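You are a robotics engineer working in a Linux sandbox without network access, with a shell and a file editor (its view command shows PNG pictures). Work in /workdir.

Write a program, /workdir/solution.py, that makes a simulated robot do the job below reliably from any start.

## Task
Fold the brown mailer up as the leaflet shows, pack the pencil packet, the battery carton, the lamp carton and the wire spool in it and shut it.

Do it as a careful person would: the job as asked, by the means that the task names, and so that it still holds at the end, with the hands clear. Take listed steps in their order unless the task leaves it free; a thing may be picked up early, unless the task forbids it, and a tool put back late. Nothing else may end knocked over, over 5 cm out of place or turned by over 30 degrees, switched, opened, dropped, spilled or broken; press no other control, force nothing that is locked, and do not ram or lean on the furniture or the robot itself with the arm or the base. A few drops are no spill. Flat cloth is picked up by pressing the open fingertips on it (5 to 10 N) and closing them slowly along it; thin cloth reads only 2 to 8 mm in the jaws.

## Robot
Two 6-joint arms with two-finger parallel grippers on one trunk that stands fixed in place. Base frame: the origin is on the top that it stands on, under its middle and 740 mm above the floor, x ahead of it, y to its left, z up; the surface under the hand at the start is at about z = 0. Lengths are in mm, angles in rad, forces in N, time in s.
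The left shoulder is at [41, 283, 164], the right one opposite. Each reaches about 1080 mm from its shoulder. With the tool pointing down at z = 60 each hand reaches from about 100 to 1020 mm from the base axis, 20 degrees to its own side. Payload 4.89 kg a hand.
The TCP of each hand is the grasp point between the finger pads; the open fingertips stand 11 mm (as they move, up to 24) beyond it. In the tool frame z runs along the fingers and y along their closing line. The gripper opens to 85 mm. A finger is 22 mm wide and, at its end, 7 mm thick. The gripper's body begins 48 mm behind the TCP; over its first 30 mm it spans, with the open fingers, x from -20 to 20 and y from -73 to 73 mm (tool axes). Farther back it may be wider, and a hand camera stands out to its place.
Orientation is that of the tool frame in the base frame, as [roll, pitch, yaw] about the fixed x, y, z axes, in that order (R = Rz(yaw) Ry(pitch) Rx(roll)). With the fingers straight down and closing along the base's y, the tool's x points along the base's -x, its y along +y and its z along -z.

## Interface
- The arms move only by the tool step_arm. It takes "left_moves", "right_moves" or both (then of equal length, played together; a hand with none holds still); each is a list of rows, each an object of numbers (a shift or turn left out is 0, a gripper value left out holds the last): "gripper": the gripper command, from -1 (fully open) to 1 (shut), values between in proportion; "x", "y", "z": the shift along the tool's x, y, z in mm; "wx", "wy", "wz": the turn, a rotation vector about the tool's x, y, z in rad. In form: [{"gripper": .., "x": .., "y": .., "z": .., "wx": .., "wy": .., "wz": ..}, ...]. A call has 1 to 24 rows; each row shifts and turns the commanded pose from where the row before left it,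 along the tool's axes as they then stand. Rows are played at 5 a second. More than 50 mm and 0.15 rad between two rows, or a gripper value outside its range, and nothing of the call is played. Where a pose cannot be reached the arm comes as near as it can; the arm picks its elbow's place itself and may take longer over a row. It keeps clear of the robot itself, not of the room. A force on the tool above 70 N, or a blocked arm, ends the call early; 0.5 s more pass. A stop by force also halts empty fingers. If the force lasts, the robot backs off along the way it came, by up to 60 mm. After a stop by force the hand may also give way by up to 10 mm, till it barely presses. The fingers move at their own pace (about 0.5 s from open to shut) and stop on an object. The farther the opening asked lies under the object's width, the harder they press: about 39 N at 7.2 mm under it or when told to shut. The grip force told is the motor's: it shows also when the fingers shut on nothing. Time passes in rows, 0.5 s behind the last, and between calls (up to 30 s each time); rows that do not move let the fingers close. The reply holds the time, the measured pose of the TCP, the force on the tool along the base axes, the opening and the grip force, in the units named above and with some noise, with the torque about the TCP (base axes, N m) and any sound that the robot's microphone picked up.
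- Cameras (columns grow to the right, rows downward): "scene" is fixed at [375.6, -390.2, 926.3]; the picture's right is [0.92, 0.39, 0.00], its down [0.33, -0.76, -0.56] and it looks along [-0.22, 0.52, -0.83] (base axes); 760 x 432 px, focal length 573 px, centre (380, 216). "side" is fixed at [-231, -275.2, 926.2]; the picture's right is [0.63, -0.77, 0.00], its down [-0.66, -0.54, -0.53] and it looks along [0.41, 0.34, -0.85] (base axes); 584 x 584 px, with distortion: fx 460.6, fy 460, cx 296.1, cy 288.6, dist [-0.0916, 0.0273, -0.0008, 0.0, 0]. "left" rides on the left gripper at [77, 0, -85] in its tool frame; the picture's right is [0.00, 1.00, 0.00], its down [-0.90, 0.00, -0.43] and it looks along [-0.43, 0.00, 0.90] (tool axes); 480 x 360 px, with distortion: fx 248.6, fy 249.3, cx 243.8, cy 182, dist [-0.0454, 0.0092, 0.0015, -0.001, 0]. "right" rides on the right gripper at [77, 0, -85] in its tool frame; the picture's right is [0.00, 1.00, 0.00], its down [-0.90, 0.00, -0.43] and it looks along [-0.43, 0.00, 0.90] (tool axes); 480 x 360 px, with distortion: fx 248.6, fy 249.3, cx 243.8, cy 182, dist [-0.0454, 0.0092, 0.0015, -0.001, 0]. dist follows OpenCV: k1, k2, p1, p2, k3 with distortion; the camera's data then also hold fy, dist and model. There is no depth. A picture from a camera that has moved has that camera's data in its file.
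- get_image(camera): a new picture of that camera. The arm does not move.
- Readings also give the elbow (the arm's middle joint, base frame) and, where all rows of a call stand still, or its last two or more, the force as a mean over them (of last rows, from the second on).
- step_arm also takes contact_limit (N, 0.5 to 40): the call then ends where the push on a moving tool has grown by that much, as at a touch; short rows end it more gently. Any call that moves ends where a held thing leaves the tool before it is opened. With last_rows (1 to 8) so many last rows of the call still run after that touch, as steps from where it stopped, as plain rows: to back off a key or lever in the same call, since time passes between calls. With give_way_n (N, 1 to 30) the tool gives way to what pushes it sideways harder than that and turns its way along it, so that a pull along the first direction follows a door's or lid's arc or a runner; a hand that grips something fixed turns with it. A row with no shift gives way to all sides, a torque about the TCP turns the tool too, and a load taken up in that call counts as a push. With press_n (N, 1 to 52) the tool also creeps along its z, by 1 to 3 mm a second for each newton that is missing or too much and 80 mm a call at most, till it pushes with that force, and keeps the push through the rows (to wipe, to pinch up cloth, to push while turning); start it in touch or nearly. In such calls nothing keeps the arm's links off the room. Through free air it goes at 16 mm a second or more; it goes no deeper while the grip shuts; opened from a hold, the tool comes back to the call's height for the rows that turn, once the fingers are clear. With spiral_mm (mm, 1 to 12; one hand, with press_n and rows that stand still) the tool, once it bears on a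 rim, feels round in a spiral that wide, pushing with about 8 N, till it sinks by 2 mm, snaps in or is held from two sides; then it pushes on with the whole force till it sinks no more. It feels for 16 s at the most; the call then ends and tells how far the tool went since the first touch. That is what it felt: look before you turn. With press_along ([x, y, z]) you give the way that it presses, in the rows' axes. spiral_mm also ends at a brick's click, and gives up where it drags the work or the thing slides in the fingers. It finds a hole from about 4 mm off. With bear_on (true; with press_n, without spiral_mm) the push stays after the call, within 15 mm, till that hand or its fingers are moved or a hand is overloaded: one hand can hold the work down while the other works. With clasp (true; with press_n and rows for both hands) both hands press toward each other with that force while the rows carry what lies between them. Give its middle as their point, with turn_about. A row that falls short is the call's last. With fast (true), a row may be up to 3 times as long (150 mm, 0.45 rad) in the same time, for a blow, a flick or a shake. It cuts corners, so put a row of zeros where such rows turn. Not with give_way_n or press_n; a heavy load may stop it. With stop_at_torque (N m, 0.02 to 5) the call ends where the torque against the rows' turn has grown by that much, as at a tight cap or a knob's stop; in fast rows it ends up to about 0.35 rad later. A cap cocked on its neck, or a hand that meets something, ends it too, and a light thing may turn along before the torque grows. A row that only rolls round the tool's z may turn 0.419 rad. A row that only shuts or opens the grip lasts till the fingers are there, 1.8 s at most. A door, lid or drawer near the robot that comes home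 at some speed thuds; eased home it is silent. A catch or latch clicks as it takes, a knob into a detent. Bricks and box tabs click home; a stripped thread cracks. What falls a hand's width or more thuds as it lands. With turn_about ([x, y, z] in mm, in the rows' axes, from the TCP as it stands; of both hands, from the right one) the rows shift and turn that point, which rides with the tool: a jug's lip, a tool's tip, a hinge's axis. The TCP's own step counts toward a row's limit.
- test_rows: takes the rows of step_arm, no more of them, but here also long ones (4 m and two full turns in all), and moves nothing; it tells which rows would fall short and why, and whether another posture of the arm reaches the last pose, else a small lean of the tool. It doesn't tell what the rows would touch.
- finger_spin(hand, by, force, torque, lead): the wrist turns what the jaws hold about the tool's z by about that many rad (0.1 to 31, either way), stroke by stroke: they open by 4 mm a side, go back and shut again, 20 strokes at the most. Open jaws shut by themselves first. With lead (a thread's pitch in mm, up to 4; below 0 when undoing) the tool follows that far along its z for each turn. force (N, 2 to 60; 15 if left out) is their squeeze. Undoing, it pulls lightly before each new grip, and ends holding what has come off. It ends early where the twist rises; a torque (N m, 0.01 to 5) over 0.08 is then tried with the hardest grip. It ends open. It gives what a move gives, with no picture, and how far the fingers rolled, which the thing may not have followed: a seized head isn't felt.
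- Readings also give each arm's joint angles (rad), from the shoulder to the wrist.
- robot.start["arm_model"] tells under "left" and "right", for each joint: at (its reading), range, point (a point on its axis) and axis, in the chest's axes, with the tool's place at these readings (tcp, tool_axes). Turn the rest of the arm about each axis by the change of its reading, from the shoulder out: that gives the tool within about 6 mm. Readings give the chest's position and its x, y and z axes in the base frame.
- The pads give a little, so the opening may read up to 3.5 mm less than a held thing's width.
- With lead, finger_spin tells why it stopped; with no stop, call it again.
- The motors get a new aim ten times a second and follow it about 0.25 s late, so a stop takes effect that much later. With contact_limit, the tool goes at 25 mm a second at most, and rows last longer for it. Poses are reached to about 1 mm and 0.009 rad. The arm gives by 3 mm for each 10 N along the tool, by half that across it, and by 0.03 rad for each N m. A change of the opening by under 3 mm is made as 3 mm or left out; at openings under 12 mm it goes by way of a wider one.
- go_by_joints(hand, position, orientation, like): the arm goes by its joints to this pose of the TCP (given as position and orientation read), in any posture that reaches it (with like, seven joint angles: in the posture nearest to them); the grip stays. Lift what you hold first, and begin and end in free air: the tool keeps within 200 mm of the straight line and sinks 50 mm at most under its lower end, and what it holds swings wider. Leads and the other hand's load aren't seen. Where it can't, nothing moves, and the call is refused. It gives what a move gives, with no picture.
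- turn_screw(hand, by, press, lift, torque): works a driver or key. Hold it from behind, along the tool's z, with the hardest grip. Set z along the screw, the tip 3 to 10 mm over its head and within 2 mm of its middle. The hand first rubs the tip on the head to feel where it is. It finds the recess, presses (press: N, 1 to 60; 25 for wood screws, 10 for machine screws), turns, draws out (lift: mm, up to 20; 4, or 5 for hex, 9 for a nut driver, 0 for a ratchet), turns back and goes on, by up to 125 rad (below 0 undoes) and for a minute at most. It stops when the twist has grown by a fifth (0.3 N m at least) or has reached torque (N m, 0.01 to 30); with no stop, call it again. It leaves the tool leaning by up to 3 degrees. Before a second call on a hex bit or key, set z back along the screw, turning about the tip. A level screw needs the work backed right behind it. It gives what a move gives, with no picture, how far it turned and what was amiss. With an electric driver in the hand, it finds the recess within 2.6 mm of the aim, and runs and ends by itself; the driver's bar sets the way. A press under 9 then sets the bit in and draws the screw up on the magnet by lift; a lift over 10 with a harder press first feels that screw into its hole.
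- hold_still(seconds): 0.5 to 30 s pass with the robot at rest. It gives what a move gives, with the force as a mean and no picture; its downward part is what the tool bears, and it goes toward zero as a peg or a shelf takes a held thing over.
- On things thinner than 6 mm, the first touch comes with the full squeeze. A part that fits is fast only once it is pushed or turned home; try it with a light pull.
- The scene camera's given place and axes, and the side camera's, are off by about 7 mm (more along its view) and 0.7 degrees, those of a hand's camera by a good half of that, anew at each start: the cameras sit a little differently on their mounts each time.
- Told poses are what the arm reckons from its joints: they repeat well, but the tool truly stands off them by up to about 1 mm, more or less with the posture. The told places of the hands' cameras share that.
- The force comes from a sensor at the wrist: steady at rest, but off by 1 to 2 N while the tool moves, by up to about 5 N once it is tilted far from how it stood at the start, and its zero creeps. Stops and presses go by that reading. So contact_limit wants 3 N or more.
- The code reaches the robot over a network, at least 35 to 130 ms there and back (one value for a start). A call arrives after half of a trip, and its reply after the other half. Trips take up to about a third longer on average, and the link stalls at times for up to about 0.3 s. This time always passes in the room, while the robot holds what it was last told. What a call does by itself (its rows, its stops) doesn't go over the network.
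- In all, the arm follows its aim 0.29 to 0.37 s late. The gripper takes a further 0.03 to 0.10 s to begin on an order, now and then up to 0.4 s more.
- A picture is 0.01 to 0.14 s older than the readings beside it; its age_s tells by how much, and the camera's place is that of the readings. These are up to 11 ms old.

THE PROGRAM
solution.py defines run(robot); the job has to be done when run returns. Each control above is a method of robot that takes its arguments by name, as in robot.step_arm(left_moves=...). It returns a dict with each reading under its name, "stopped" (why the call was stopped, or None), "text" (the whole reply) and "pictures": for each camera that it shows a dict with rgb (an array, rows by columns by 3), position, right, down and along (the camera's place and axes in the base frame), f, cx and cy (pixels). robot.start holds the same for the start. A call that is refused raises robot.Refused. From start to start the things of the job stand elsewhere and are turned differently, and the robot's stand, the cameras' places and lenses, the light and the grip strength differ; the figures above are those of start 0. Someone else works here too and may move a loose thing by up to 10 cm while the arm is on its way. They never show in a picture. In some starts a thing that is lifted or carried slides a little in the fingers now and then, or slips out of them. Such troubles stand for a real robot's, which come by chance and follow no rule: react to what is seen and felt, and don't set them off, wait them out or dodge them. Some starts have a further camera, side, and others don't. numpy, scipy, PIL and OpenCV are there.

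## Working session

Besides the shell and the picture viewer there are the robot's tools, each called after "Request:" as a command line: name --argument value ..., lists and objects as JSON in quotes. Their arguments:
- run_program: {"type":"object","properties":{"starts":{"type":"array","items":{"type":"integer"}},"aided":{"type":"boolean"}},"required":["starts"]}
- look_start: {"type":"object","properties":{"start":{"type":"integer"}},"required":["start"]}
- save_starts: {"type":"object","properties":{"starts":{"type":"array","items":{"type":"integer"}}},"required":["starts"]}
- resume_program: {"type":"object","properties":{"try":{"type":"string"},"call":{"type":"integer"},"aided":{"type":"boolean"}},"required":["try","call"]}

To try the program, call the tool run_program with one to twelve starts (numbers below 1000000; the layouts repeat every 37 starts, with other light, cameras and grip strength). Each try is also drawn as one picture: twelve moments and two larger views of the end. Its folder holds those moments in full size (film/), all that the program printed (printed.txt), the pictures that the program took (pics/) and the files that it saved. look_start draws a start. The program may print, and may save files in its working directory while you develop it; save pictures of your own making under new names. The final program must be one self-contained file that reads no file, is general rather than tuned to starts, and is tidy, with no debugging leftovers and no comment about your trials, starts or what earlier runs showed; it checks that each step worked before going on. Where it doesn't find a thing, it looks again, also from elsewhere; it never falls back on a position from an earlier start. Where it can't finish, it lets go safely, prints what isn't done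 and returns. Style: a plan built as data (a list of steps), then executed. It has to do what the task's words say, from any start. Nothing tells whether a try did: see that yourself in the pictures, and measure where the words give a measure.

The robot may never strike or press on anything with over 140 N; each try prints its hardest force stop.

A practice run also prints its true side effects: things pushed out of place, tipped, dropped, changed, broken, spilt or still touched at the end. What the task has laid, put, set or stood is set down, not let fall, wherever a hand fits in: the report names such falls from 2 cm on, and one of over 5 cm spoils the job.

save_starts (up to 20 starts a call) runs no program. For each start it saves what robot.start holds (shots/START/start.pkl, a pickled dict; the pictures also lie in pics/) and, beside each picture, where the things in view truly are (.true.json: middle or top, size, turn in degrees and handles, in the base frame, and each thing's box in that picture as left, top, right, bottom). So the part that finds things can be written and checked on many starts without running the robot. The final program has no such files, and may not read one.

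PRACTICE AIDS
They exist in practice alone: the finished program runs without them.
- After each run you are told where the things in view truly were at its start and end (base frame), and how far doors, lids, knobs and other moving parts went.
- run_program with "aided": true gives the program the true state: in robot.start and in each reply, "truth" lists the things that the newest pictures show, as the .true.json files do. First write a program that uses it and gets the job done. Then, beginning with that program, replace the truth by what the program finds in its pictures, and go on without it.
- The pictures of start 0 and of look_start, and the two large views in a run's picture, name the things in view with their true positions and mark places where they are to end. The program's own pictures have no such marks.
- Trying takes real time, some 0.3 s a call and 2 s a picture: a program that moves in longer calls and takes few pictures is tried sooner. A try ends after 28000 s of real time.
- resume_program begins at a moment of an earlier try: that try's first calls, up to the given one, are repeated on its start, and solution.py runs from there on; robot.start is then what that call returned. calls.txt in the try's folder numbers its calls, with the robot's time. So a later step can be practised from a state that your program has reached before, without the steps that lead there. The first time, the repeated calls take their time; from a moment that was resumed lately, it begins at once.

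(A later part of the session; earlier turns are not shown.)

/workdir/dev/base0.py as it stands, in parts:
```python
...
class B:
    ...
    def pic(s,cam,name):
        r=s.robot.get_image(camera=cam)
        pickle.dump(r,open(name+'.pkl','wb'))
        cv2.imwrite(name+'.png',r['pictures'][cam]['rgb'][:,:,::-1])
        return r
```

Request:
run_program --starts '[2]' --aided true

```text
start 2: the program ran to its end; ended at 40 s after 40 calls; force stops 0; side effects: none; picture: runs/003_start2/film.png
truly, at the start (base frame, mm): brown mailer middle [158.0, 210.0, 2.0], turned -99.0 degrees; pencil packet middle [211.0, -168.0, 13.0], turned -87.0 degrees; brown mailer inside top [162.0, 209.0, 3.0], turned -99.0 degrees; battery carton middle [149.0, -156.0, 14.0], turned -95.0 degrees; lamp carton middle [86.0, -178.0, 13.0], turned -84.0 degrees; wire spool middle [21.0, -159.0, 14.0], turned -90.0 degrees; mailer leaflet middle [551.0, 135.0, 133.0], turned -109.0 degrees; brown mailer tuck flap middle [420.0, 169.0, 2.0], turned to -0.0 degrees (shut 90.0, open 0.0); brown mailer lid middle [335.0, 182.0, 2.0], turned to -0.0 degrees (shut 90.0, open 0.0); brown mailer left lid wing middle [353.0, 291.0, 2.0], turned to 0.0 degrees (shut 90.0, open 0.0); brown mailer right lid wing middle [319.0, 73.0, 2.0], turned to 0.0 degrees (shut 90.0, open 0.0); calculator middle [620.0, -475.0, 10.0], turned -102.0 degrees; brown mailer back wall middle [248.0, 196.0, 2.0], turned to -0.0 degrees (shut 90.0, open 0.0); brown mailer left back ear middle [265.0, 316.0, 2.0], turned to 0.0 degrees (shut 90.0, open 0.0); brown mailer right back ear middle [227.0, 76.0, 2.0], turned to 0.0 degrees (shut 90.0, open 0.0); orange t-shirt middle [359.0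, -441.0, 39.0], its own corners (two of the hem, then the upper outer ends) [[419.0, -417.0, 5.0], [368.0, -464.0, 5.0], [251.0, -430.0, 5.0], [334.0, -402.0, 5.0]], the middle of its top edge [343.0, -419.0, 80.0], 17% lying open
truly, at the end (base frame, mm): brown mailer middle [158.0, 210.0, 2.0], turned -99.0 degrees; pencil packet middle [211.0, -168.0, 13.0], turned -87.0 degrees; brown mailer inside top [162.0, 209.0, 3.0], turned -99.0 degrees; battery carton middle [149.0, -156.0, 14.0], turned -95.0 degrees; lamp carton middle [86.0, -178.0, 13.0], turned -84.0 degrees; wire spool middle [21.0, -159.0, 14.0], turned -90.0 degrees; brown mailer right lid wing middle [319.0, 73.0, 2.0], turned to 0.0 degrees (shut 90.0, open 0.0); mailer leaflet middle [551.0, 135.0, 133.0], turned -109.0 degrees; brown mailer lid middle [335.0, 182.0, 2.0], turned to -0.0 degrees (shut 90.0, open 0.0); brown mailer tuck flap middle [420.0, 169.0, 2.0], turned to -0.0 degrees (shut 90.0, open 0.0); brown mailer right back ear middle [227.0, 76.0, 2.0], turned to 0.0 degrees (shut 90.0, open 0.0); brown mailer back wall middle [248.0, 196.0, 2.0], turned to -0.0 degrees (shut 90.0, open 0.0); brown mailer left lid wing middle [353.0, 291.0, 2.0], turned to 0.0 degrees (shut 90.0, open 0.0); brown mailer right outer wall middle [138.0, 81.0, 2.0], turned to -0.0 degrees (shut 90.0, open 0.0); brown mailer right wall top middle [132.0, 47.0, 2.0], turned to 0.0 degrees (shut 90.0, open 0.0); brown mailer left back ear middle [265.0, 316.0, 2.0], turned to 0.0 degrees (shut 90.0, open 0.0)
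truly, parts that move: brown mailer tuck flap turns from 90 (shut) to 0 (open) degrees: -0 at the start, -0 to -0 on the way, -0 at the end; brown mailer lid turns from 90 (shut) to 0 (open) degrees: -0 at the start, -0 to -0 on the way, -0 at the end; brown mailer left lid wing turns from 90 (shut) to 0 (open) degrees: 0 at the start, 0 to 0 on the way, 0 at the end; brown mailer right lid wing turns from 90 (shut) to 0 (open) degrees: 0 at the start, 0 to 0 on the way, 0 at the end; brown mailer back wall turns from 90 (shut) to 0 (open) degrees: -0 at the start, -0 to -0 on the way, -0 at the end; brown mailer left back ear turns from 90 (shut) to 0 (open) degrees: 0 at the start, 0 to 0 on the way, 0 at the end; brown mailer right back ear turns from 90 (shut) to 0 (open) degrees: 0 at the start, 0 to 0 on the way, 0 at the end; brown mailer left outer wall turns from 90 (shut) to 0 (open) degrees: -0 at the start, -0 to -0 on the way, -0 at the end
left err [-0.6  0.1 -0.4] [ 0.001 -0.002  0.002] None [0.248, 0.086, 0.0, 1.501, 1.588, 1.571, 0.25] 1.2
left err [0.5 0.5 0.3] [-0.002 -0.004  0.002] None [0.183, -0.29, 0.0, 1.833, 1.546, 1.569, 0.183] 2.8
left err [0.4 0.4 1.1] [ 0.001  0.    -0.006] None [0.246, -0.264, 0.0, 1.892, 1.196, 1.47, 0.218] 4.4
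left err [-1.4 -0.2 -1.2] [-0.     0.007  0.002] None [0.232, 0.262, 0.0, 1.92, 1.744, 1.47, 0.211] 6.5
left err [-0.   0.3 -0.6] [-0.005  0.002  0.004] None [-0.014, 0.031, 0.0, 2.19, 1.777, 1.571, -0.01] 8.0
left err [-1.4  0.2 -1.1] [ 0.005 -0.003 -0.004] None [0.471, 0.194, 0.0, 2.016, 1.812, 1.382, 0.429] 9.9
left err [0.6 0.3 0.4] [ 0.003 -0.003 -0.005] None [0.579, 0.12, 0.0, 2.107, 1.848, 1.339, 0.532] 11.4
left err [ 0.2 -0.5  0.1] [-0.007  0.004  0.005] None [0.607, -0.077, 0.0, 2.253, 1.806, 1.316, 0.564] 12.7
left err [-0.4 -0.2  0.5] [-0.    -0.003  0.001] None [0.323, -0.291, 0.0, 2.459, 1.749, 1.435, 0.293] 14.2
left err [ 0.7  0.  -0.7] [ 0.003  0.002 -0.001] None [0.241, -0.051, 0.0, 2.274, 1.791, 1.471, 0.216] 15.7
left err [-0.5 -0.8  0.6] [ 0.    -0.001 -0.001] None [-0.194, -0.262, 0.0, 2.375, 1.681, 1.653, -0.176] 17.3
left err [ 0.1  0.5 -0.6] [-0.001 -0.003  0.   ] None [-0.487, -0.483, 0.0, 2.293, 1.415, 1.77, -0.447] 18.8
left err [-0.5  0.3 -0.4] [ 0.004  0.005 -0.002] None [0.272, -0.351, 0.0, 2.103, 1.747, 1.573, 0.271] 20.9
left err [0.5 0.2 1. ] [-0.002 -0.002 -0.002] None [0.517, -0.169, 0.0, 1.972, 1.806, 1.569, 0.517] 22.3
right err [ 0.3  0.2 -0.3] [-0.003 -0.003  0.001] None [0.239, -0.258, 0.0, 1.915, 1.66, 1.573, 0.239] 24.4
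right err [-0.1 -0.7  1.3] [ 0.005  0.002 -0.001] None [0.195, -0.323, 0.0, 2.288, 2.281, 0.569, -1.199] 28.0
left err [-0.1  0.  -0.3] [0.    0.    0.003] None [0.52, -0.168, 0.0, 1.972, 1.805, 1.571, 1.321] 30.1
0.0
left err [ 0.1  0.1 -0.5] [-0.     0.002  0.005] None [0.518, -0.166, 0.0, 1.972, 1.805, 1.571, 2.093] 33.3
0.0
left err [ 0.1  0.1 -0.5] [ 0.     0.002 -0.004] None [0.518, -0.166, 0.0, 1.972, 1.805, 1.571, 2.084] 36.1
42.9
left err [ 0.1 -0.1  0.5] [ 0.006 -0.007  0.005] None [0.524, -0.168, 0.0, 1.972, 1.808, 1.58, 2.098] 39.0
85.2
```

```bash
cd /workdir; cat > dev/cam.py <<'E'
import numpy as np, cv2, pickle
def project(c,P):
    P=np.asarray(P,float)-c['position']; z=P@c['along']; x=P@c['right']/z; y=P@c['down']/z
    if 'dist' in c:
        k1,k2,p1,p2,k3=c['dist']; r=x*x+y*y; g=1+r*(k1+r*(k2+r*k3))
        x,y=x*g+2*p1*x*y+p2*(r+2*x*x), y*g+p1*(r+2*y*y)+2*p2*x*y
    return np.stack([c['cx']+c['f']*x,c['cy']+c.get('fy',c['f'])*y],-1),z
def ortho(c,o,psi,u0,u1,v0,v1,s=2,z=3):
    U,V=np.meshgrid(np.arange(u1,u0,-1/s),np.arange(v1,v0,-1/s),indexing='ij')
    P=np.stack([o[0]+U*np.cos(psi)-V*np.sin(psi),o[1]+U*np.sin(psi)+V*np.cos(psi),0*U+z],-1)
    px,d=project(c,P); px=px.astype(np.float32)
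    return cv2.remap(c['rgb'],px[...,0],px[...,1],cv2.INTER_CUBIC),px,d
E
python3 - <<'E'
import sys; sys.path.insert(0,'dev')
from cam import *
d='runs/003_start2/'
best=None
for i in range(10):
    c=pickle.load(open(d+f'blank{i}.pkl','rb'))['pictures']['left']
    im,px,z=ortho(c,(158,210),np.radians(-8.8),-140,310,-250,250,s=3)
    ok=(px[...,0]>3)&(px[...,0]<476)&(px[...,1]>3)&(px[...,1]<235)
    sc=np.where(ok,z*(1+((px[...,0]-240)/500)**2+((px[...,1]-150)/500)**2),1e9)
    if best is None: best=sc;M=im
    else: m=sc<best; M[m]=im[m]; best=np.minimum(best,sc)
M=M[:,:,::-1].copy()
for u in range(-140,311,20):
    y=int((310-u)*3); cv2.line(M,(0,y),(12,y),(0,0,255),1); cv2.putText(M,str(u),(14,y+4),0,0.4,(0,0,255))
for v in range(-240,251,20):
    x=int((250-v)*3); cv2.line(M,(x,0),(x,12),(0,0,255),1); cv2.putText(M,str(v),(x-10,24),0,0.4,(0,0,255))
cv2.imwrite('tmp/a.png',M)
ims=[cv2.rotate(cv2.imread(d+n+'.png'),cv2.ROTATE_180) for n in ['g0','g1','g2','g3','g4','shut']]
cv2.imwrite('tmp/b.png',np.vstack([np.hstack(ims[:3]),np.hstack(ims[3:])]))
E
```

```text
(no output)
```

View /workdir/tmp/a.png

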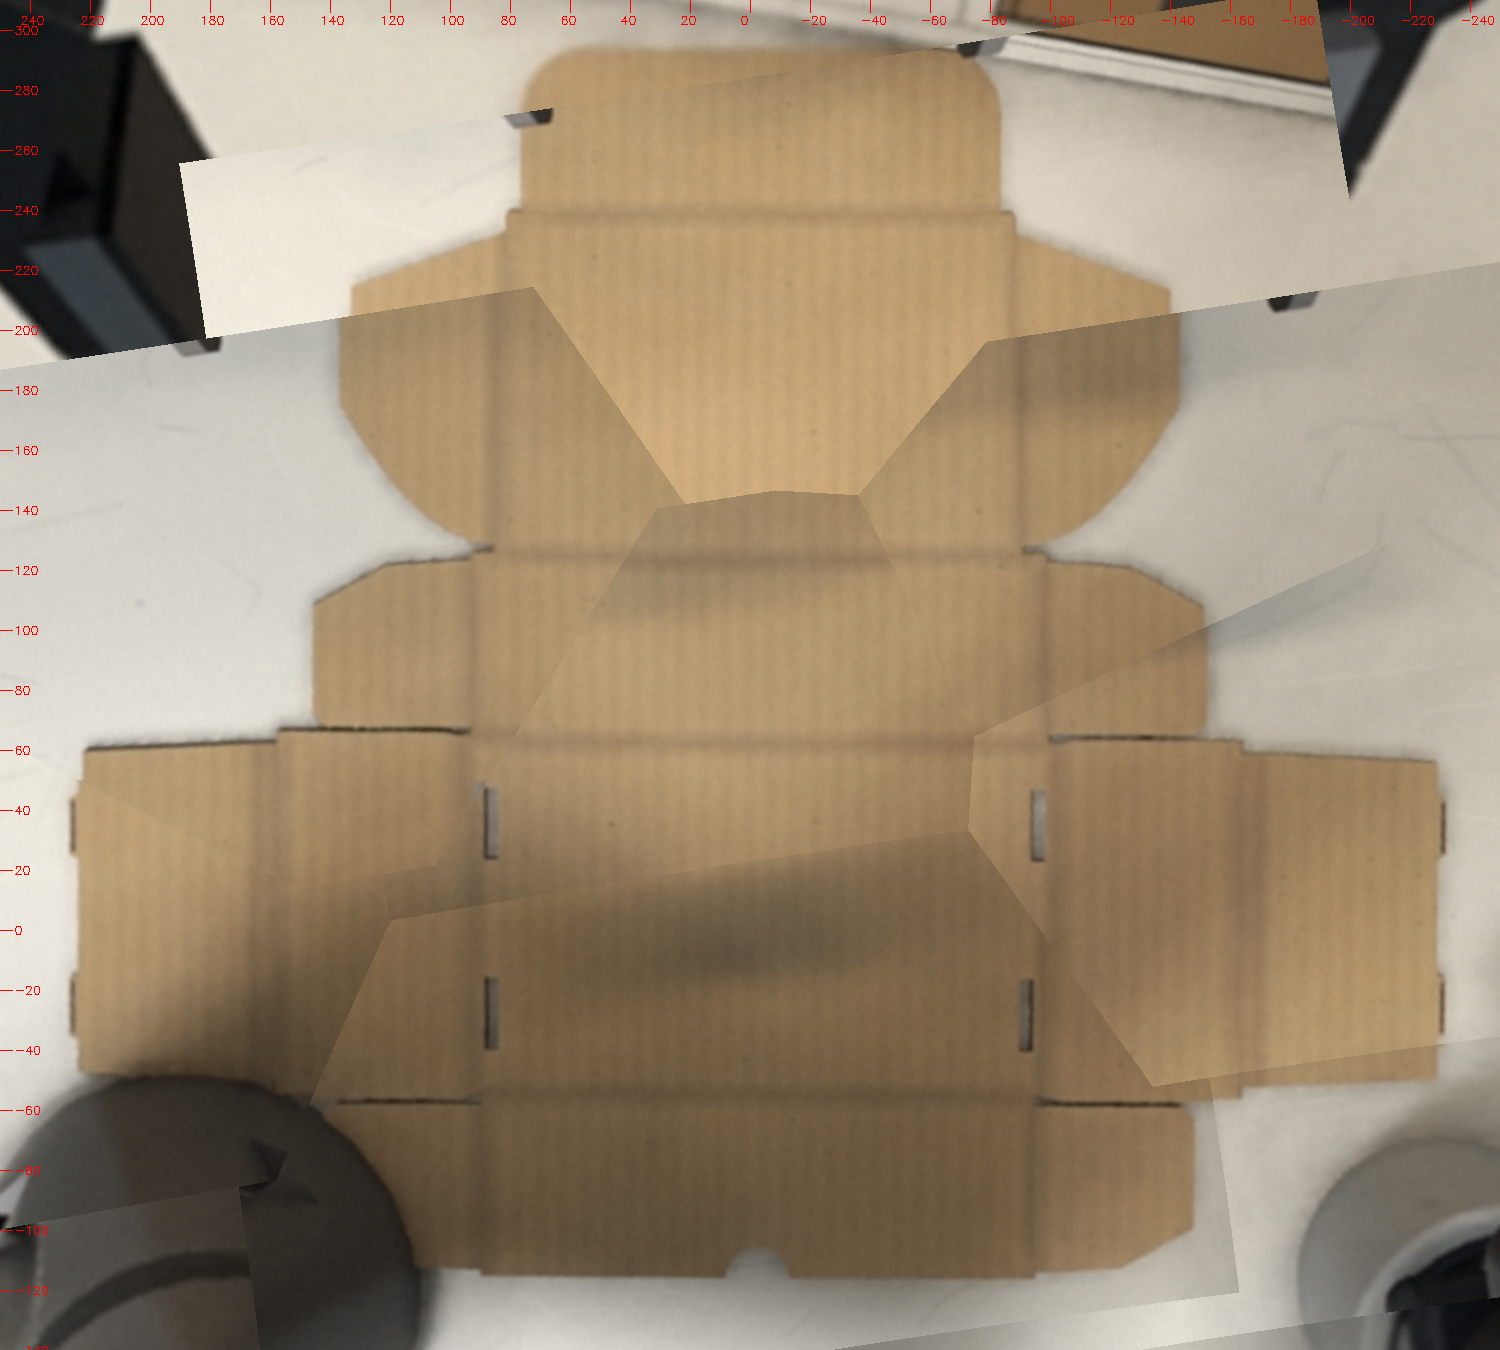

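View /workdir/tmp/b.png

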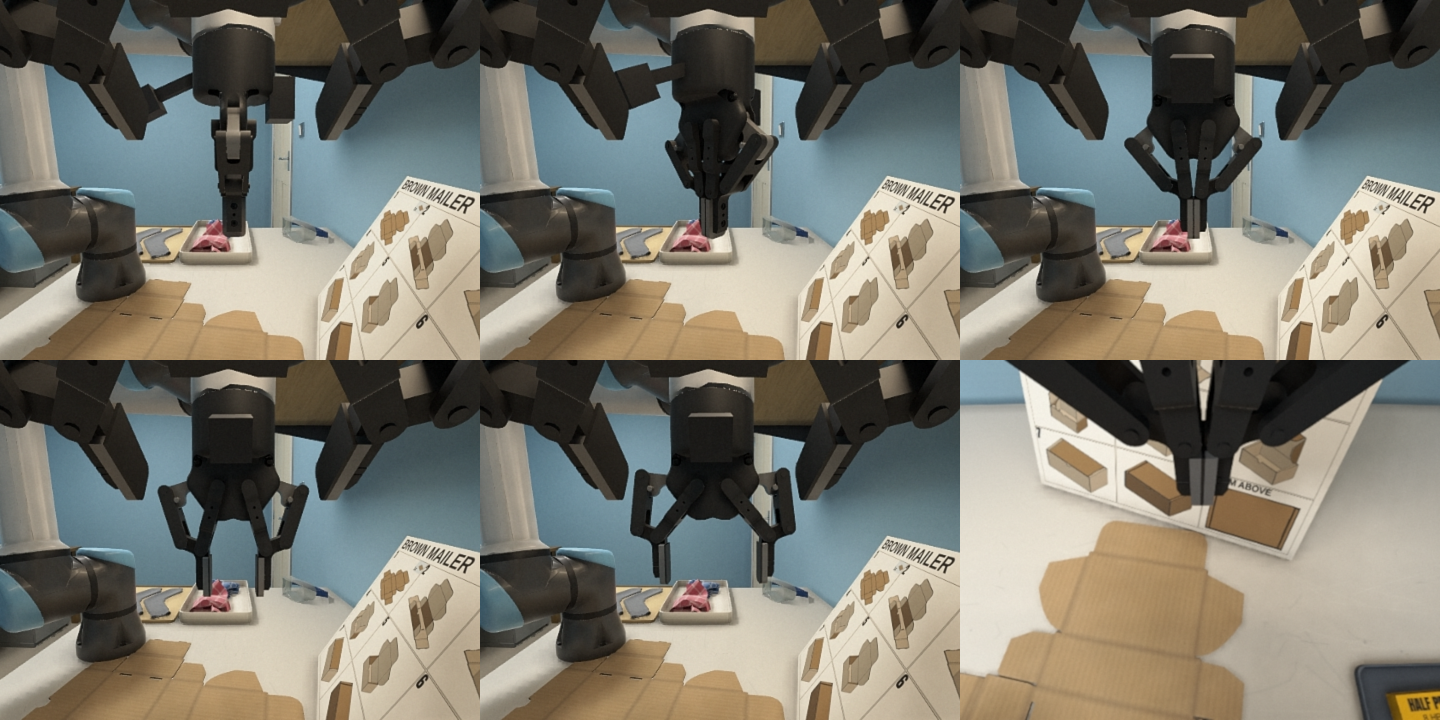

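```bash
cd /workdir; cat > dev/base1.py <<'E'
import numpy as np, cv2, pickle
from scipy.spatial.transform import Rotation as Rot
np.set_printoptions(precision=1,suppress=True,linewidth=200)
LOG=open('log.txt','w')
def log(*a): print(*a,file=LOG,flush=True)
def rpy(o): return Rot.from_euler('xyz',o).as_matrix()
def rv(w): return Rot.from_rotvec(w).as_matrix()
def pose(r,h): return np.array(r[h+'_position'],float), rpy(r[h+'_orientation'])
def frame(z,y):
    z=np.array(z,float); z/=np.linalg.norm(z); y=np.array(y,float); y-=z*(y@z); y/=np.linalg.norm(y)
    return np.column_stack([np.cross(y,z),y,z])
def framex(z,x):
    z=np.array(z,float); return frame(z,np.cross(z,x))
def camR(along,down):
    a=np.array(along,float); a/=np.linalg.norm(a); d=np.array(down,float); d-=a*(d@a); d/=np.linalg.norm(d)
    C=np.column_stack([np.cross(d,a),d,a])
    Ct=np.column_stack([[0,1,0],[-0.9035,0,-0.4286],[-0.4286,0,0.9035]])
    return Rot.from_matrix(C@Ct.T).as_matrix()
D=frame([0,0,-1],[0,1,0])
def interp(p0,R0,p1,R1,step=45,turn=0.14):
    w=Rot.from_matrix(R0.T@R1).as_rotvec()
    n=int(max(1,np.ceil(np.linalg.norm(p1-p0)/step),np.ceil(np.linalg.norm(w)/turn)))
    return [(p0+(p1-p0)*(i+1)/n,R0@rv(w*(i+1)/n)) for i in range(n)]
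def row(a,b):
    d=a[1].T@(b[0]-a[0]); w=Rot.from_matrix(a[1].T@b[1]).as_rotvec()
    return {k:float(v) for k,v in zip(('x','y','z','wx','wy','wz'),np.r_[d,w])}
class B:
    def __init__(s,robot):
        s.robot=robot; s.r=robot.start; s.cmd={h:pose(s.r,h) for h in ('left','right')}; s.useCmd=False
    def path(s,h,way,grip=None,step=45,turn=0.14,**kw):
        cur=s.cmd[h] if s.useCmd else pose(s.r,h); P=[cur]
        for p,R in way: P+=interp(*P[-1],np.array(p,float),R,step,turn)
        rows=[row(a,b) for a,b in zip(P,P[1:])]
        if grip is not None: rows[0]['gripper']=grip
        for i in range(0,len(rows),24):
            s.r=s.robot.step_arm(**{h+'_moves':rows[i:i+24]},**kw)
            if s.r['stopped']: break
        s.cmd[h]=pose(s.r,h) if s.r['stopped'] else P[-1]
        s.rep(h,P[-1]); return s.r
    def rep(s,h,T=None):
        p1,R1=pose(s.r,h)
        log(f"{s.r['clock']:.1f}",h[0],'p',p1,'err',None if T is None else (p1-T[0]),None if T is None else np.degrees(Rot.from_matrix(R1@T[1].T).as_rotvec()),'FL',np.array(s.r['left_force']),'FR',np.array(s.r['right_force']),'w',s.r[h+'_gripper_width'],s.r['stopped'] or '',[l for l in s.r['text'].split('\n') if 'sound' in l or 'hear' in l] or '')
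    def go(s,h,p,R,grip=None,**kw): return s.path(h,[(p,R)],grip,**kw)
    def pic(s,cam,name=None):
        r=s.robot.get_image(camera=cam)
        if name:
            pickle.dump(r,open(name+'.pkl','wb')); cv2.imwrite(name+'.png',r['pictures'][cam]['rgb'][:,:,::-1])
        T={t['name']:t for t in r.get('truth',[])}
        m=T.get('brown mailer')
        log('   PIC',name,(m['centre'],m['yaw'],m['tilt']) if m else '',{''.join(w[0] for w in n.split()[2:]) if len(n.split())>3 else 'lid':t['now'] for n,t in T.items() if 'now' in t and 'mailer' in n})
        s.T=T
        return r
class Box:
    def __init__(s,x,y,psi):
        s.o=np.array([x,y,0.]); s.R=rv([0,0,np.radians(psi)])
    def p(s,u,v,z): return s.o+s.R@np.array([u,v,z],float)
    def d(s,u,v,z): return s.R@np.array([u,v,z],float)
E
cat dev/base1.py > solution.py; cat >> solution.py <<'E'
def run(robot):
    b=B(robot); X=Box(158,210,-8.8)
    b.path('left',[([540,160,340],D),([330,200,340],D)],grip=1)
    b.go('right',[330,-200,330],D,grip=1)
    RL=X.R@framex([0,-0.4,-1],[0,1,0])
    b.go('left',X.p(180,20,40)-RL[:,2]*24,RL)
    b.go('left',X.p(180,20,-5)-RL[:,2]*24,RL,contact_limit=4,step=3)
    b.r=robot.step_arm(left_moves=[{}]*5,press_n=20,bear_on=True); b.rep('left'); log(b.r['text'])
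    # right hand: table touch
    RR=X.R@framex([0,0,-1],[0,-1,0])
    b.go('right',X.p(192,-160,60),RR)
    b.go('right',X.p(192,-160,15),RR,contact_limit=4,step=3); log(b.r['text'])
    for i in range(2): b.r=robot.step_arm(right_moves=[{}]*3); b.rep('right')
    for i in range(3): b.r=robot.step_arm(right_moves=[{'z':1.0},{},{}]); b.rep('right')
    for i in range(3): b.r=robot.step_arm(right_moves=[{}]*3); b.rep('right')
    for i in range(8):
        b.r=robot.step_arm(right_moves=[{'z':-1.0},{},{}]); b.rep('right')
        if abs(b.r['right_force'][2])<1: break
    z=b.r['right_position'][2]
    b.go('right',X.p(192,-140,z),RR,contact_limit=4,step=2)
    p0,_=pose(b.r,'right')
    b.pic('right','a0')
    for i in range(2): b.r=robot.step_arm(right_moves=[{'x':-1.0},{},{}]); b.rep('right')
    for i in range(4): b.r=robot.step_arm(right_moves=[{'z':-2.0,'x':-0.2*i},{},{}]); b.rep('right'); b.pic('right',f'a{i+1}')
    for i in range(4): b.r=robot.step_arm(right_moves=[{'z':-3.0,'x':-2-i},{},{}]); b.rep('right'); b.pic('right',f'b{i+1}')
E
```

```text
(no output)
```

Request:
run_program --starts '[2]' --aided true

```text
start 2: the program ran to its end; ended at 53 s after 39 calls; force stops 0; side effects: kit box lid is still touched; kit box right dust is still touched; picture: runs/004_start2/film.png
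truly, at the start (base frame, mm): brown mailer middle [158.0, 210.0, 2.0], turned -99.0 degrees; pencil packet middle [211.0, -168.0, 13.0], turned -87.0 degrees; brown mailer inside top [162.0, 209.0, 3.0], turned -99.0 degrees; battery carton middle [149.0, -156.0, 14.0], turned -95.0 degrees; lamp carton middle [86.0, -178.0, 13.0], turned -84.0 degrees; wire spool middle [21.0, -159.0, 14.0], turned -90.0 degrees; mailer leaflet middle [551.0, 135.0, 133.0], turned -109.0 degrees; brown mailer tuck flap middle [420.0, 169.0, 2.0], turned to -0.0 degrees (shut 90.0, open 0.0); brown mailer lid middle [335.0, 182.0, 2.0], turned to -0.0 degrees (shut 90.0, open 0.0); brown mailer left lid wing middle [353.0, 291.0, 2.0], turned to 0.0 degrees (shut 90.0, open 0.0); brown mailer right lid wing middle [319.0, 73.0, 2.0], turned to 0.0 degrees (shut 90.0, open 0.0); calculator middle [620.0, -475.0, 10.0], turned -102.0 degrees; brown mailer back wall middle [248.0, 196.0, 2.0], turned to -0.0 degrees (shut 90.0, open 0.0); brown mailer left back ear middle [265.0, 316.0, 2.0], turned to 0.0 degrees (shut 90.0, open 0.0); brown mailer right back ear middle [227.0, 76.0, 2.0], turned to 0.0 degrees (shut 90.0, open 0.0); orange t-shirt middle [359.0, -441.0, 39.0], its own corners (two of the hem, then the upper outer ends) [[419.0, -417.0, 5.0], [368.0, -464.0, 5.0], [251.0, -430.0, 5.0], [334.0, -402.0, 5.0]], the middle of its top edge [343.0, -419.0, 80.0], 17% lying open
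truly, at the end (base frame, mm): brown mailer middle [160.0, 216.0, 2.0], turned -99.0 degrees; pencil packet middle [211.0, -168.0, 13.0], turned -87.0 degrees; brown mailer inside top [164.0, 215.0, 3.0], turned -99.0 degrees; battery carton middle [149.0, -156.0, 14.0], turned -95.0 degrees; lamp carton middle [86.0, -178.0, 13.0], turned -84.0 degrees; wire spool middle [21.0, -159.0, 14.0], turned -90.0 degrees; brown mailer lid middle [337.0, 189.0, 1.0], turned to 0.0 degrees (shut 90.0, open 0.0); brown mailer right lid wing middle [321.0, 81.0, 10.0], turned to 22.4 degrees (shut 90.0, open 0.0); brown mailer left lid wing middle [355.0, 297.0, 2.0], turned to 0.2 degrees (shut 90.0, open 0.0); brown mailer tuck flap middle [421.0, 175.0, 2.0], turned to 0.1 degrees (shut 90.0, open 0.0); brown mailer back wall middle [249.0, 202.0, 2.0], turned to -0.0 degrees (shut 90.0, open 0.0); brown mailer right back ear middle [229.0, 83.0, 2.0], turned to 0.1 degrees (shut 90.0, open 0.0); brown mailer left back ear middle [266.0, 322.0, 2.0], turned to 0.1 degrees (shut 90.0, open 0.0); brown mailer right outer wall middle [140.0, 88.0, 2.0], turned to 0.0 degrees (shut 90.0, open 0.0); brown mailer right wall top middle [134.0, 53.0, 2.0], turned to -0.0 degrees (shut 90.0, open 0.0); brown mailer right inner wall middle [129.0, 19.0, 2.0], turned to 0.0 degrees (shut 90.0, open 0.0)
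truly, parts that move: brown mailer tuck flap turns from 90 (shut) to 0 (open) degrees: -0 at the start, -0 to 0.1 on the way, 0.1 at the end; brown mailer lid turns from 90 (shut) to 0 (open) degrees: -0 at the start, -0 to -0 on the way, 0 at the end; brown mailer left lid wing turns from 90 (shut) to 0 (open) degrees: 0 at the start, 0 to 0.2 on the way, 0.2 at the end; brown mailer right lid wing turns from 90 (shut) to 0 (open) degrees: 0 at the start, 0 to 22.4 on the way, 22.4 at the end; brown mailer back wall turns from 90 (shut) to 0 (open) degrees: -0 at the start, -0 to -0 on the way, -0 at the end; brown mailer left back ear turns from 90 (shut) to 0 (open) degrees: 0 at the start, 0 to 0.1 on the way, 0.1 at the end; brown mailer right back ear turns from 90 (shut) to 0 (open) degrees: 0 at the start, 0 to 0.1 on the way, 0.1 at the end; brown mailer left outer wall turns from 90 (shut) to 0 (open) degrees: -0 at the start, -0 to -0 on the way, 0 at the end
```

```bash
cd /workdir; cat $(ls -d runs/* | tail -1)/log.txt | grep -v -E '^(chest|left_|right_|clock)'
```

```text
2.2 l p [329.7 200.8 339.4] err [-0.3  0.8 -0.6] [-0.1 -0.4  0. ] FL [ 0.4  0.2 -0.4] FR [ 0.  -0.3  0.1] w 0.0  
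4.6 r p [ 329.5 -200.   330.1] err [-0.5  0.   0.1] [ 0.  -0.2 -0. ] FL [ 0.2  0.  -0.6] FR [ 0.6 -0.1 -0.1] w 0.0  
8.0 l p [339.7 210.9  62.4] err [-0.6 -0.1  0.1] [ 0.1  0.4 -0.1] FL [-0.9  0.8  0.5] FR [ 0.6 -0.4  0.2] w 0.0  
11.4 l p [340.1 211.3  29.3] err [-0.2  0.3 12. ] [-0.1 -0.3 -0. ] FL [-0.2  0.4  1.6] FR [ 0.4 -0.2  0.2] w 0.0 stopped in row 14 (left hand): the force on the tool changed by as much as was asked; the commanded pose now lies on the row's line, as far along as the tool got 
13.2 l p [340.1 211.1  28.8] err None None FL [-3.2  7.8 18.6] FR [ 0.8 -0.2  0.3] w 0.0  
left joints allow a turn about the tool's z of: [1.222, -4.712]
16.2 r p [323.1  22.6  59.7] err [-0.2  0.1 -0.3] [-0.  -0.1 -0.1] FL [-2.   5.2 19.5] FR [0.1 0.1 0.3] w 0.0  
19.7 r p [323.1  22.7  23.9] err [-0.2  0.2  8.9] [ 0.1 -0.1 -0.1] FL [-1.9  5.6 19.5] FR [0.4 0.  1.4] w 0.0 stopped in row 15 (right hand): the force on the tool changed by as much as was asked; the commanded pose now lies on the row's line, as far along as the tool got 
right joints allow a turn about the tool's z of: [3.665, -2.269]
stopped in row 15 (right hand): the force on the tool changed by as much as was asked; the commanded pose now lies on the row's line, as far along as the tool got
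21.1 r p [323.2  22.7  24. ] err None None FL [-1.8  5.6 19.7] FR [ 0.6 -0.3  0.3] w 0.0  
22.5 r p [323.2  22.7  24. ] err None None FL [-2.   5.4 19.6] FR [ 0.2 -0.3  0.4] w 0.0  
23.9 r p [323.2  22.7  23.9] err None None FL [-1.9  5.7 19.4] FR [-0.1 -0.8  2.8] w 0.0  
25.3 r p [323.2  22.7  23.9] err None None FL [-2.   5.7 19.6] FR [-0.4 -1.6  5.8] w 0.0  
26.7 r p [323.2  22.7  23.9] err None None FL [-1.9  5.5 19.7] FR [-1.  -1.9  8.5] w 0.0  
28.1 r p [323.3  22.7  23.9] err None None FL [-1.7  5.5 19.4] FR [-1.1 -2.1  8.4] w 0.0  
29.4 r p [323.3  22.7  23.9] err None None FL [-1.8  5.7 19.6] FR [-1.1 -2.2  8.4] w 0.0  
30.8 r p [323.3  22.7  23.9] err None None FL [-1.8  5.5 19.4] FR [-1.3 -2.1  8.2] w 0.0  
32.2 r p [323.3  22.7  23.9] err None None FL [-1.8  5.6 19.6] FR [-0.9 -1.6  5.7] w 0.0  
33.6 r p [323.3  22.7  23.9] err None None FL [-1.8  5.3 19.7] FR [-0.1 -0.8  3.1] w 0.0  
35.0 r p [323.3  22.7  23.9] err None None FL [-1.8  5.2 19.5] FR [ 0.4 -0.4  1.1] w 0.0  
36.4 r p [323.3  22.8  24.9] err None None FL [-1.7  5.3 19.4] FR [ 0.5 -0.1 -0.1] w 0.0  
38.3 r p [324.1  30.1  25.3] err [ -2.2 -12.2   0.4] [-0.1 -0.1  0.2] FL [-1.6  5.3 19.6] FR [ 0.5 -1.4 -0.4] w 0.0 stopped in row 7 (right hand): the force on the tool changed by as much as was asked; the commanded pose now lies on the row's line, as far along as the tool got 
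   PIC a0 ([158.0, 210.0, 2.0], -99.0, 0) {'lid': 0.0, 'rlw': 0.0, 'llw': 0.1, 'tf': 0.1, 'bw': -0.0, 'rbe': 0.0, 'lbe': 0.1, 'rwt': -0.0, 'row': -0.0, 'riw': -0.0}
39.8 r p [324.2  30.2  25.4] err None None FL [-1.8  5.5 19.4] FR [-1.1 -4.7  0.9] w 0.0  
41.2 r p [324.2  30.2  25.4] err None None FL [-2.   5.1 19.6] FR [-0.8 -4.7  0.8] w 0.0  
42.6 r p [324.6  30.2  26.4] err None None FL [-1.7  5.4 19.5] FR [-0.6 -4.8 -0.3] w 0.0  
   PIC a1 ([158.0, 210.0, 2.0], -99.0, 0) {'lid': 0.0, 'rlw': 1.0, 'llw': 0.2, 'tf': 0.1, 'bw': -0.0, 'rbe': 0.0, 'lbe': 0.1, 'rwt': -0.0, 'row': -0.0, 'riw': -0.0}
44.1 r p [324.4  30.4  28.3] err None None FL [-1.5  5.2 19.3] FR [ 0.1 -7.2 -0.3] w 0.0  
   PIC a2 ([158.0, 210.0, 2.0], -99.0, 0) {'lid': 0.0, 'rlw': 3.3, 'llw': 0.2, 'tf': 0.1, 'bw': -0.0, 'rbe': 0.0, 'lbe': 0.1, 'rwt': -0.0, 'row': -0.0, 'riw': -0.0}
45.6 r p [324.4  30.7  29.9] err None None FL [-1.8  5.5 19.5] FR [ 0.3 -7.4 -0.4] w 0.0  
   PIC a3 ([158.0, 210.0, 2.0], -99.0, 0) {'lid': 0.0, 'rlw': 4.7, 'llw': 0.2, 'tf': 0.1, 'bw': -0.0, 'rbe': 0.0, 'lbe': 0.1, 'rwt': -0.0, 'row': -0.0, 'riw': -0.0}
47.0 r p [324.6  31.1  32. ] err None None FL [-1.9  5.5 19.5] FR [-0.9 -7.2  0.1] w 0.0  
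   PIC a4 ([158.0, 210.0, 2.0], -99.0, 0) {'lid': 0.0, 'rlw': 7.0, 'llw': 0.2, 'tf': 0.1, 'bw': -0.0, 'rbe': 0.0, 'lbe': 0.1, 'rwt': -0.0, 'row': -0.0, 'riw': -0.0}
48.5 r p [324.5  31.7  35.4] err None None FL [-1.6  5.5 19.3] FR [ -0.5 -11.9   0.4] w 0.0  
   PIC b1 ([158.0, 210.0, 2.0], -99.0, 0) {'lid': 0.0, 'rlw': 10.6, 'llw': 0.2, 'tf': 0.1, 'bw': -0.0, 'rbe': 0.0, 'lbe': 0.1, 'rwt': -0.0, 'row': -0.0, 'riw': -0.0}
50.0 r p [325.3  33.2  38. ] err None None FL [-3.7  9.  19.4] FR [ -1.  -16.6   1.9] w 0.0  
   PIC b2 ([158.0, 210.0, 2.0], -99.0, 0) {'lid': 0.0, 'rlw': 13.5, 'llw': 0.2, 'tf': 0.1, 'bw': -0.0, 'rbe': 0.0, 'lbe': 0.1, 'rwt': -0.0, 'row': -0.0, 'riw': -0.0}
51.5 r p [325.8  37.1  42.2] err None None FL [-1.3  9.5 18.3] FR [ -0.4 -16.5   2.9] w 0.0  
   PIC b3 ([159.0, 213.0, 2.0], -99.0, 0) {'lid': 0.0, 'rlw': 18.1, 'llw': 0.2, 'tf': 0.1, 'bw': -0.0, 'rbe': 0.1, 'lbe': 0.1, 'rwt': -0.0, 'row': 0.0, 'riw': -0.0}
53.0 r p [326.9  41.5  45.7] err None None FL [ 0.2  9.6 17.6] FR [ -1.4 -19.3   5.4] w 0.0  
   PIC b4 ([160.0, 216.0, 2.0], -99.0, 0) {'lid': 0.0, 'rlw': 22.4, 'llw': 0.2, 'tf': 0.1, 'bw': -0.0, 'rbe': 0.1, 'lbe': 0.1, 'row': 0.0, 'rwt': -0.0, 'riw': 0.0}
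```

```bash
cd /workdir; cat dev/base1.py > solution.py; cat >> solution.py <<'E'
def run(robot):
    b=B(robot); b.useCmd=True; X=Box(160,216,-8.8)
    RR=X.R@framex([0,0,-1],[0,-1,0])
    def tip(v,z): return X.p(190,v-11,z+24)   # inner lower edge of the fingertip
    def arc(a,r): a=np.radians(a); return tip(-87-r*np.cos(a)-1.5*np.sin(a),1.5+r*np.sin(a)-1.5*np.cos(a))
    b.go('right',tip(-142,21),RR); b.pic('right'); 
    b.r=robot.hold_still(seconds=3); b.pic('right')
    # get left hand away to the base
    RL=X.R@framex([0,-0.5,-1],[0,1,0])
    p,R=pose(b.r,'left')
    b.go('left',p+[0,0,30],R)
    b.go('left',X.p(180,70,30)-RL[:,2]*24,RL)
    b.go('left',X.p(180,70,0)-RL[:,2]*24,RL,contact_limit=4,step=3)
    b.r=robot.step_arm(left_moves=[{}]*5,press_n=20,bear_on=True); b.rep('left')
    # lift again
    b.go('right',tip(-146,1),RR)
    b.go('right',tip(-130,1),RR,contact_limit=4,step=2);b.pic('right')
    p0,_=pose(b.r,'right'); v0=(X.R.T@(p0-X.o))[1]+11; log('v0',v0)
    r=-87-v0-3
    b.path('right',[(tip(-87-r*np.cos(a),1+r*np.sin(a)),RR) for a in np.radians([5,10,15,20,25,30,35])]); b.pic('right')
    b.path('right',[(tip(-87-r*np.cos(.6)-3,20),RR),(tip(-87-r*np.cos(.6),10),RR)]); b.pic('right')
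    for a in (45,60,90):
        b.go('right',tip(-87-52*np.cos(np.radians(a))-1.5,10),RR,step=8); b.r=robot.hold_still(seconds=0.5); b.rep('right'); b.pic('right',f'f{a}')
        b.go('right',tip(-150,10),RR,step=15); b.pic('right')
    b.r=robot.hold_still(seconds=10); b.pic('right')
    for a in (105,120,135,150):
        b.go('right',tip(-130,40),RR,step=15)
        b.path('right',[(arc(x,40),RR) for x in np.arange(90,a+1,7.5)],step=8); b.r=robot.hold_still(seconds=0.5); b.rep('right'); b.pic('right',f'f{a}')
        b.path('right',[(arc(x,40),RR) for x in np.arange(a,89,-7.5)]+[(tip(-150,40),RR)],step=15); b.pic('right')
    b.r=robot.hold_still(seconds=10); b.pic('right')
    b.r=robot.hold_still(seconds=30); b.pic('right')
E
```

```text
(no output)
```

Request:
resume_program --try "runs/004_start2" --call 39 --aided true

```text
start 2: the program ran to its end; ended at 170 s after 60 calls; force stops 0; side effects: kit box lid is still touched; picture: runs/005_start2/film.png
truly, at the start (base frame, mm): brown mailer middle [158.0, 210.0, 2.0], turned -99.0 degrees; pencil packet middle [211.0, -168.0, 13.0], turned -87.0 degrees; brown mailer inside top [162.0, 209.0, 3.0], turned -99.0 degrees; battery carton middle [149.0, -156.0, 14.0], turned -95.0 degrees; lamp carton middle [86.0, -178.0, 13.0], turned -84.0 degrees; wire spool middle [21.0, -159.0, 14.0], turned -90.0 degrees; mailer leaflet middle [551.0, 135.0, 133.0], turned -109.0 degrees; brown mailer tuck flap middle [420.0, 169.0, 2.0], turned to -0.0 degrees (shut 90.0, open 0.0); brown mailer lid middle [335.0, 182.0, 2.0], turned to -0.0 degrees (shut 90.0, open 0.0); brown mailer left lid wing middle [353.0, 291.0, 2.0], turned to 0.0 degrees (shut 90.0, open 0.0); brown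 mailer right lid wing middle [319.0, 73.0, 2.0], turned to 0.0 degrees (shut 90.0, open 0.0); calculator middle [620.0, -475.0, 10.0], turned -102.0 degrees; brown mailer back wall middle [248.0, 196.0, 2.0], turned to -0.0 degrees (shut 90.0, open 0.0); brown mailer left back ear middle [265.0, 316.0, 2.0], turned to 0.0 degrees (shut 90.0, open 0.0); brown mailer right back ear middle [227.0, 76.0, 2.0], turned to 0.0 degrees (shut 90.0, open 0.0); orange t-shirt middle [359.0, -441.0, 39.0], its own corners (two of the hem, then the upper outer ends) [[419.0, -417.0, 5.0], [368.0, -464.0, 5.0], [251.0, -430.0, 5.0], [334.0, -402.0, 5.0]], the middle of its top edge [343.0, -419.0, 80.0], 17% lying open
truly, at the end (base frame, mm): brown mailer middle [160.0, 216.0, 2.0], turned -99.0 degrees; pencil packet middle [211.0, -168.0, 13.0], turned -87.0 degrees; brown mailer inside top [164.0, 215.0, 3.0], turned -99.0 degrees; battery carton middle [149.0, -156.0, 14.0], turned -95.0 degrees; lamp carton middle [86.0, -178.0, 13.0], turned -84.0 degrees; wire spool middle [21.0, -159.0, 14.0], turned -90.0 degrees; brown mailer left lid wing middle [355.0, 296.0, 2.0], turned to 0.4 degrees (shut 90.0, open 0.0); brown mailer right lid wing middle [321.0, 78.0, 3.0], turned to 4.6 degrees (shut 90.0, open 0.0); brown mailer lid middle [338.0, 187.0, 1.0], turned to 0.0 degrees (shut 90.0, open 0.0); brown mailer left back ear middle [267.0, 321.0, 2.0], turned to 0.2 degrees (shut 90.0, open 0.0); brown mailer tuck flap middle [422.0, 174.0, 2.0], turned to 0.1 degrees (shut 90.0, open 0.0); brown mailer back wall middle [250.0, 201.0, 2.0], turned to -0.1 degrees (shut 90.0, open 0.0); brown mailer right back ear middle [229.0, 82.0, 2.0], turned to 0.0 degrees (shut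 90.0, open 0.0); brown mailer left outer wall middle [181.0, 344.0, 2.0], turned to 0.0 degrees (shut 90.0, open 0.0); brown mailer right wall top middle [134.0, 53.0, 2.0], turned to -0.0 degrees (shut 90.0, open 0.0); brown mailer left wall top middle [186.0, 378.0, 2.0], turned to -0.0 degrees (shut 90.0, open 0.0)
truly, parts that move: brown mailer tuck flap turns from 90 (shut) to 0 (open) degrees: -0 at the start, -0 to 0.1 on the way, 0.1 at the end; brown mailer lid turns from 90 (shut) to 0 (open) degrees: -0 at the start, -0 to -0 on the way, 0 at the end; brown mailer left lid wing turns from 90 (shut) to 0 (open) degrees: 0 at the start, 0 to 0.4 on the way, 0.4 at the end; brown mailer right lid wing turns from 90 (shut) to 0 (open) degrees: 0 at the start, -0.1 to 22.4 on the way, 4.6 at the end; brown mailer back wall turns from 90 (shut) to 0 (open) degrees: -0 at the start, -0.1 to -0 on the way, -0.1 at the end; brown mailer left back ear turns from 90 (shut) to 0 (open) degrees: 0 at the start, 0 to 0.2 on the way, 0.2 at the end; brown mailer right back ear turns from 90 (shut) to 0 (open) degrees: 0 at the start, 0 to 0.1 on the way, 0 at the end; brown mailer left outer wall turns from 90 (shut) to 0 (open) degrees: -0 at the start, -0 to -0 on the way, 0 at the end
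```

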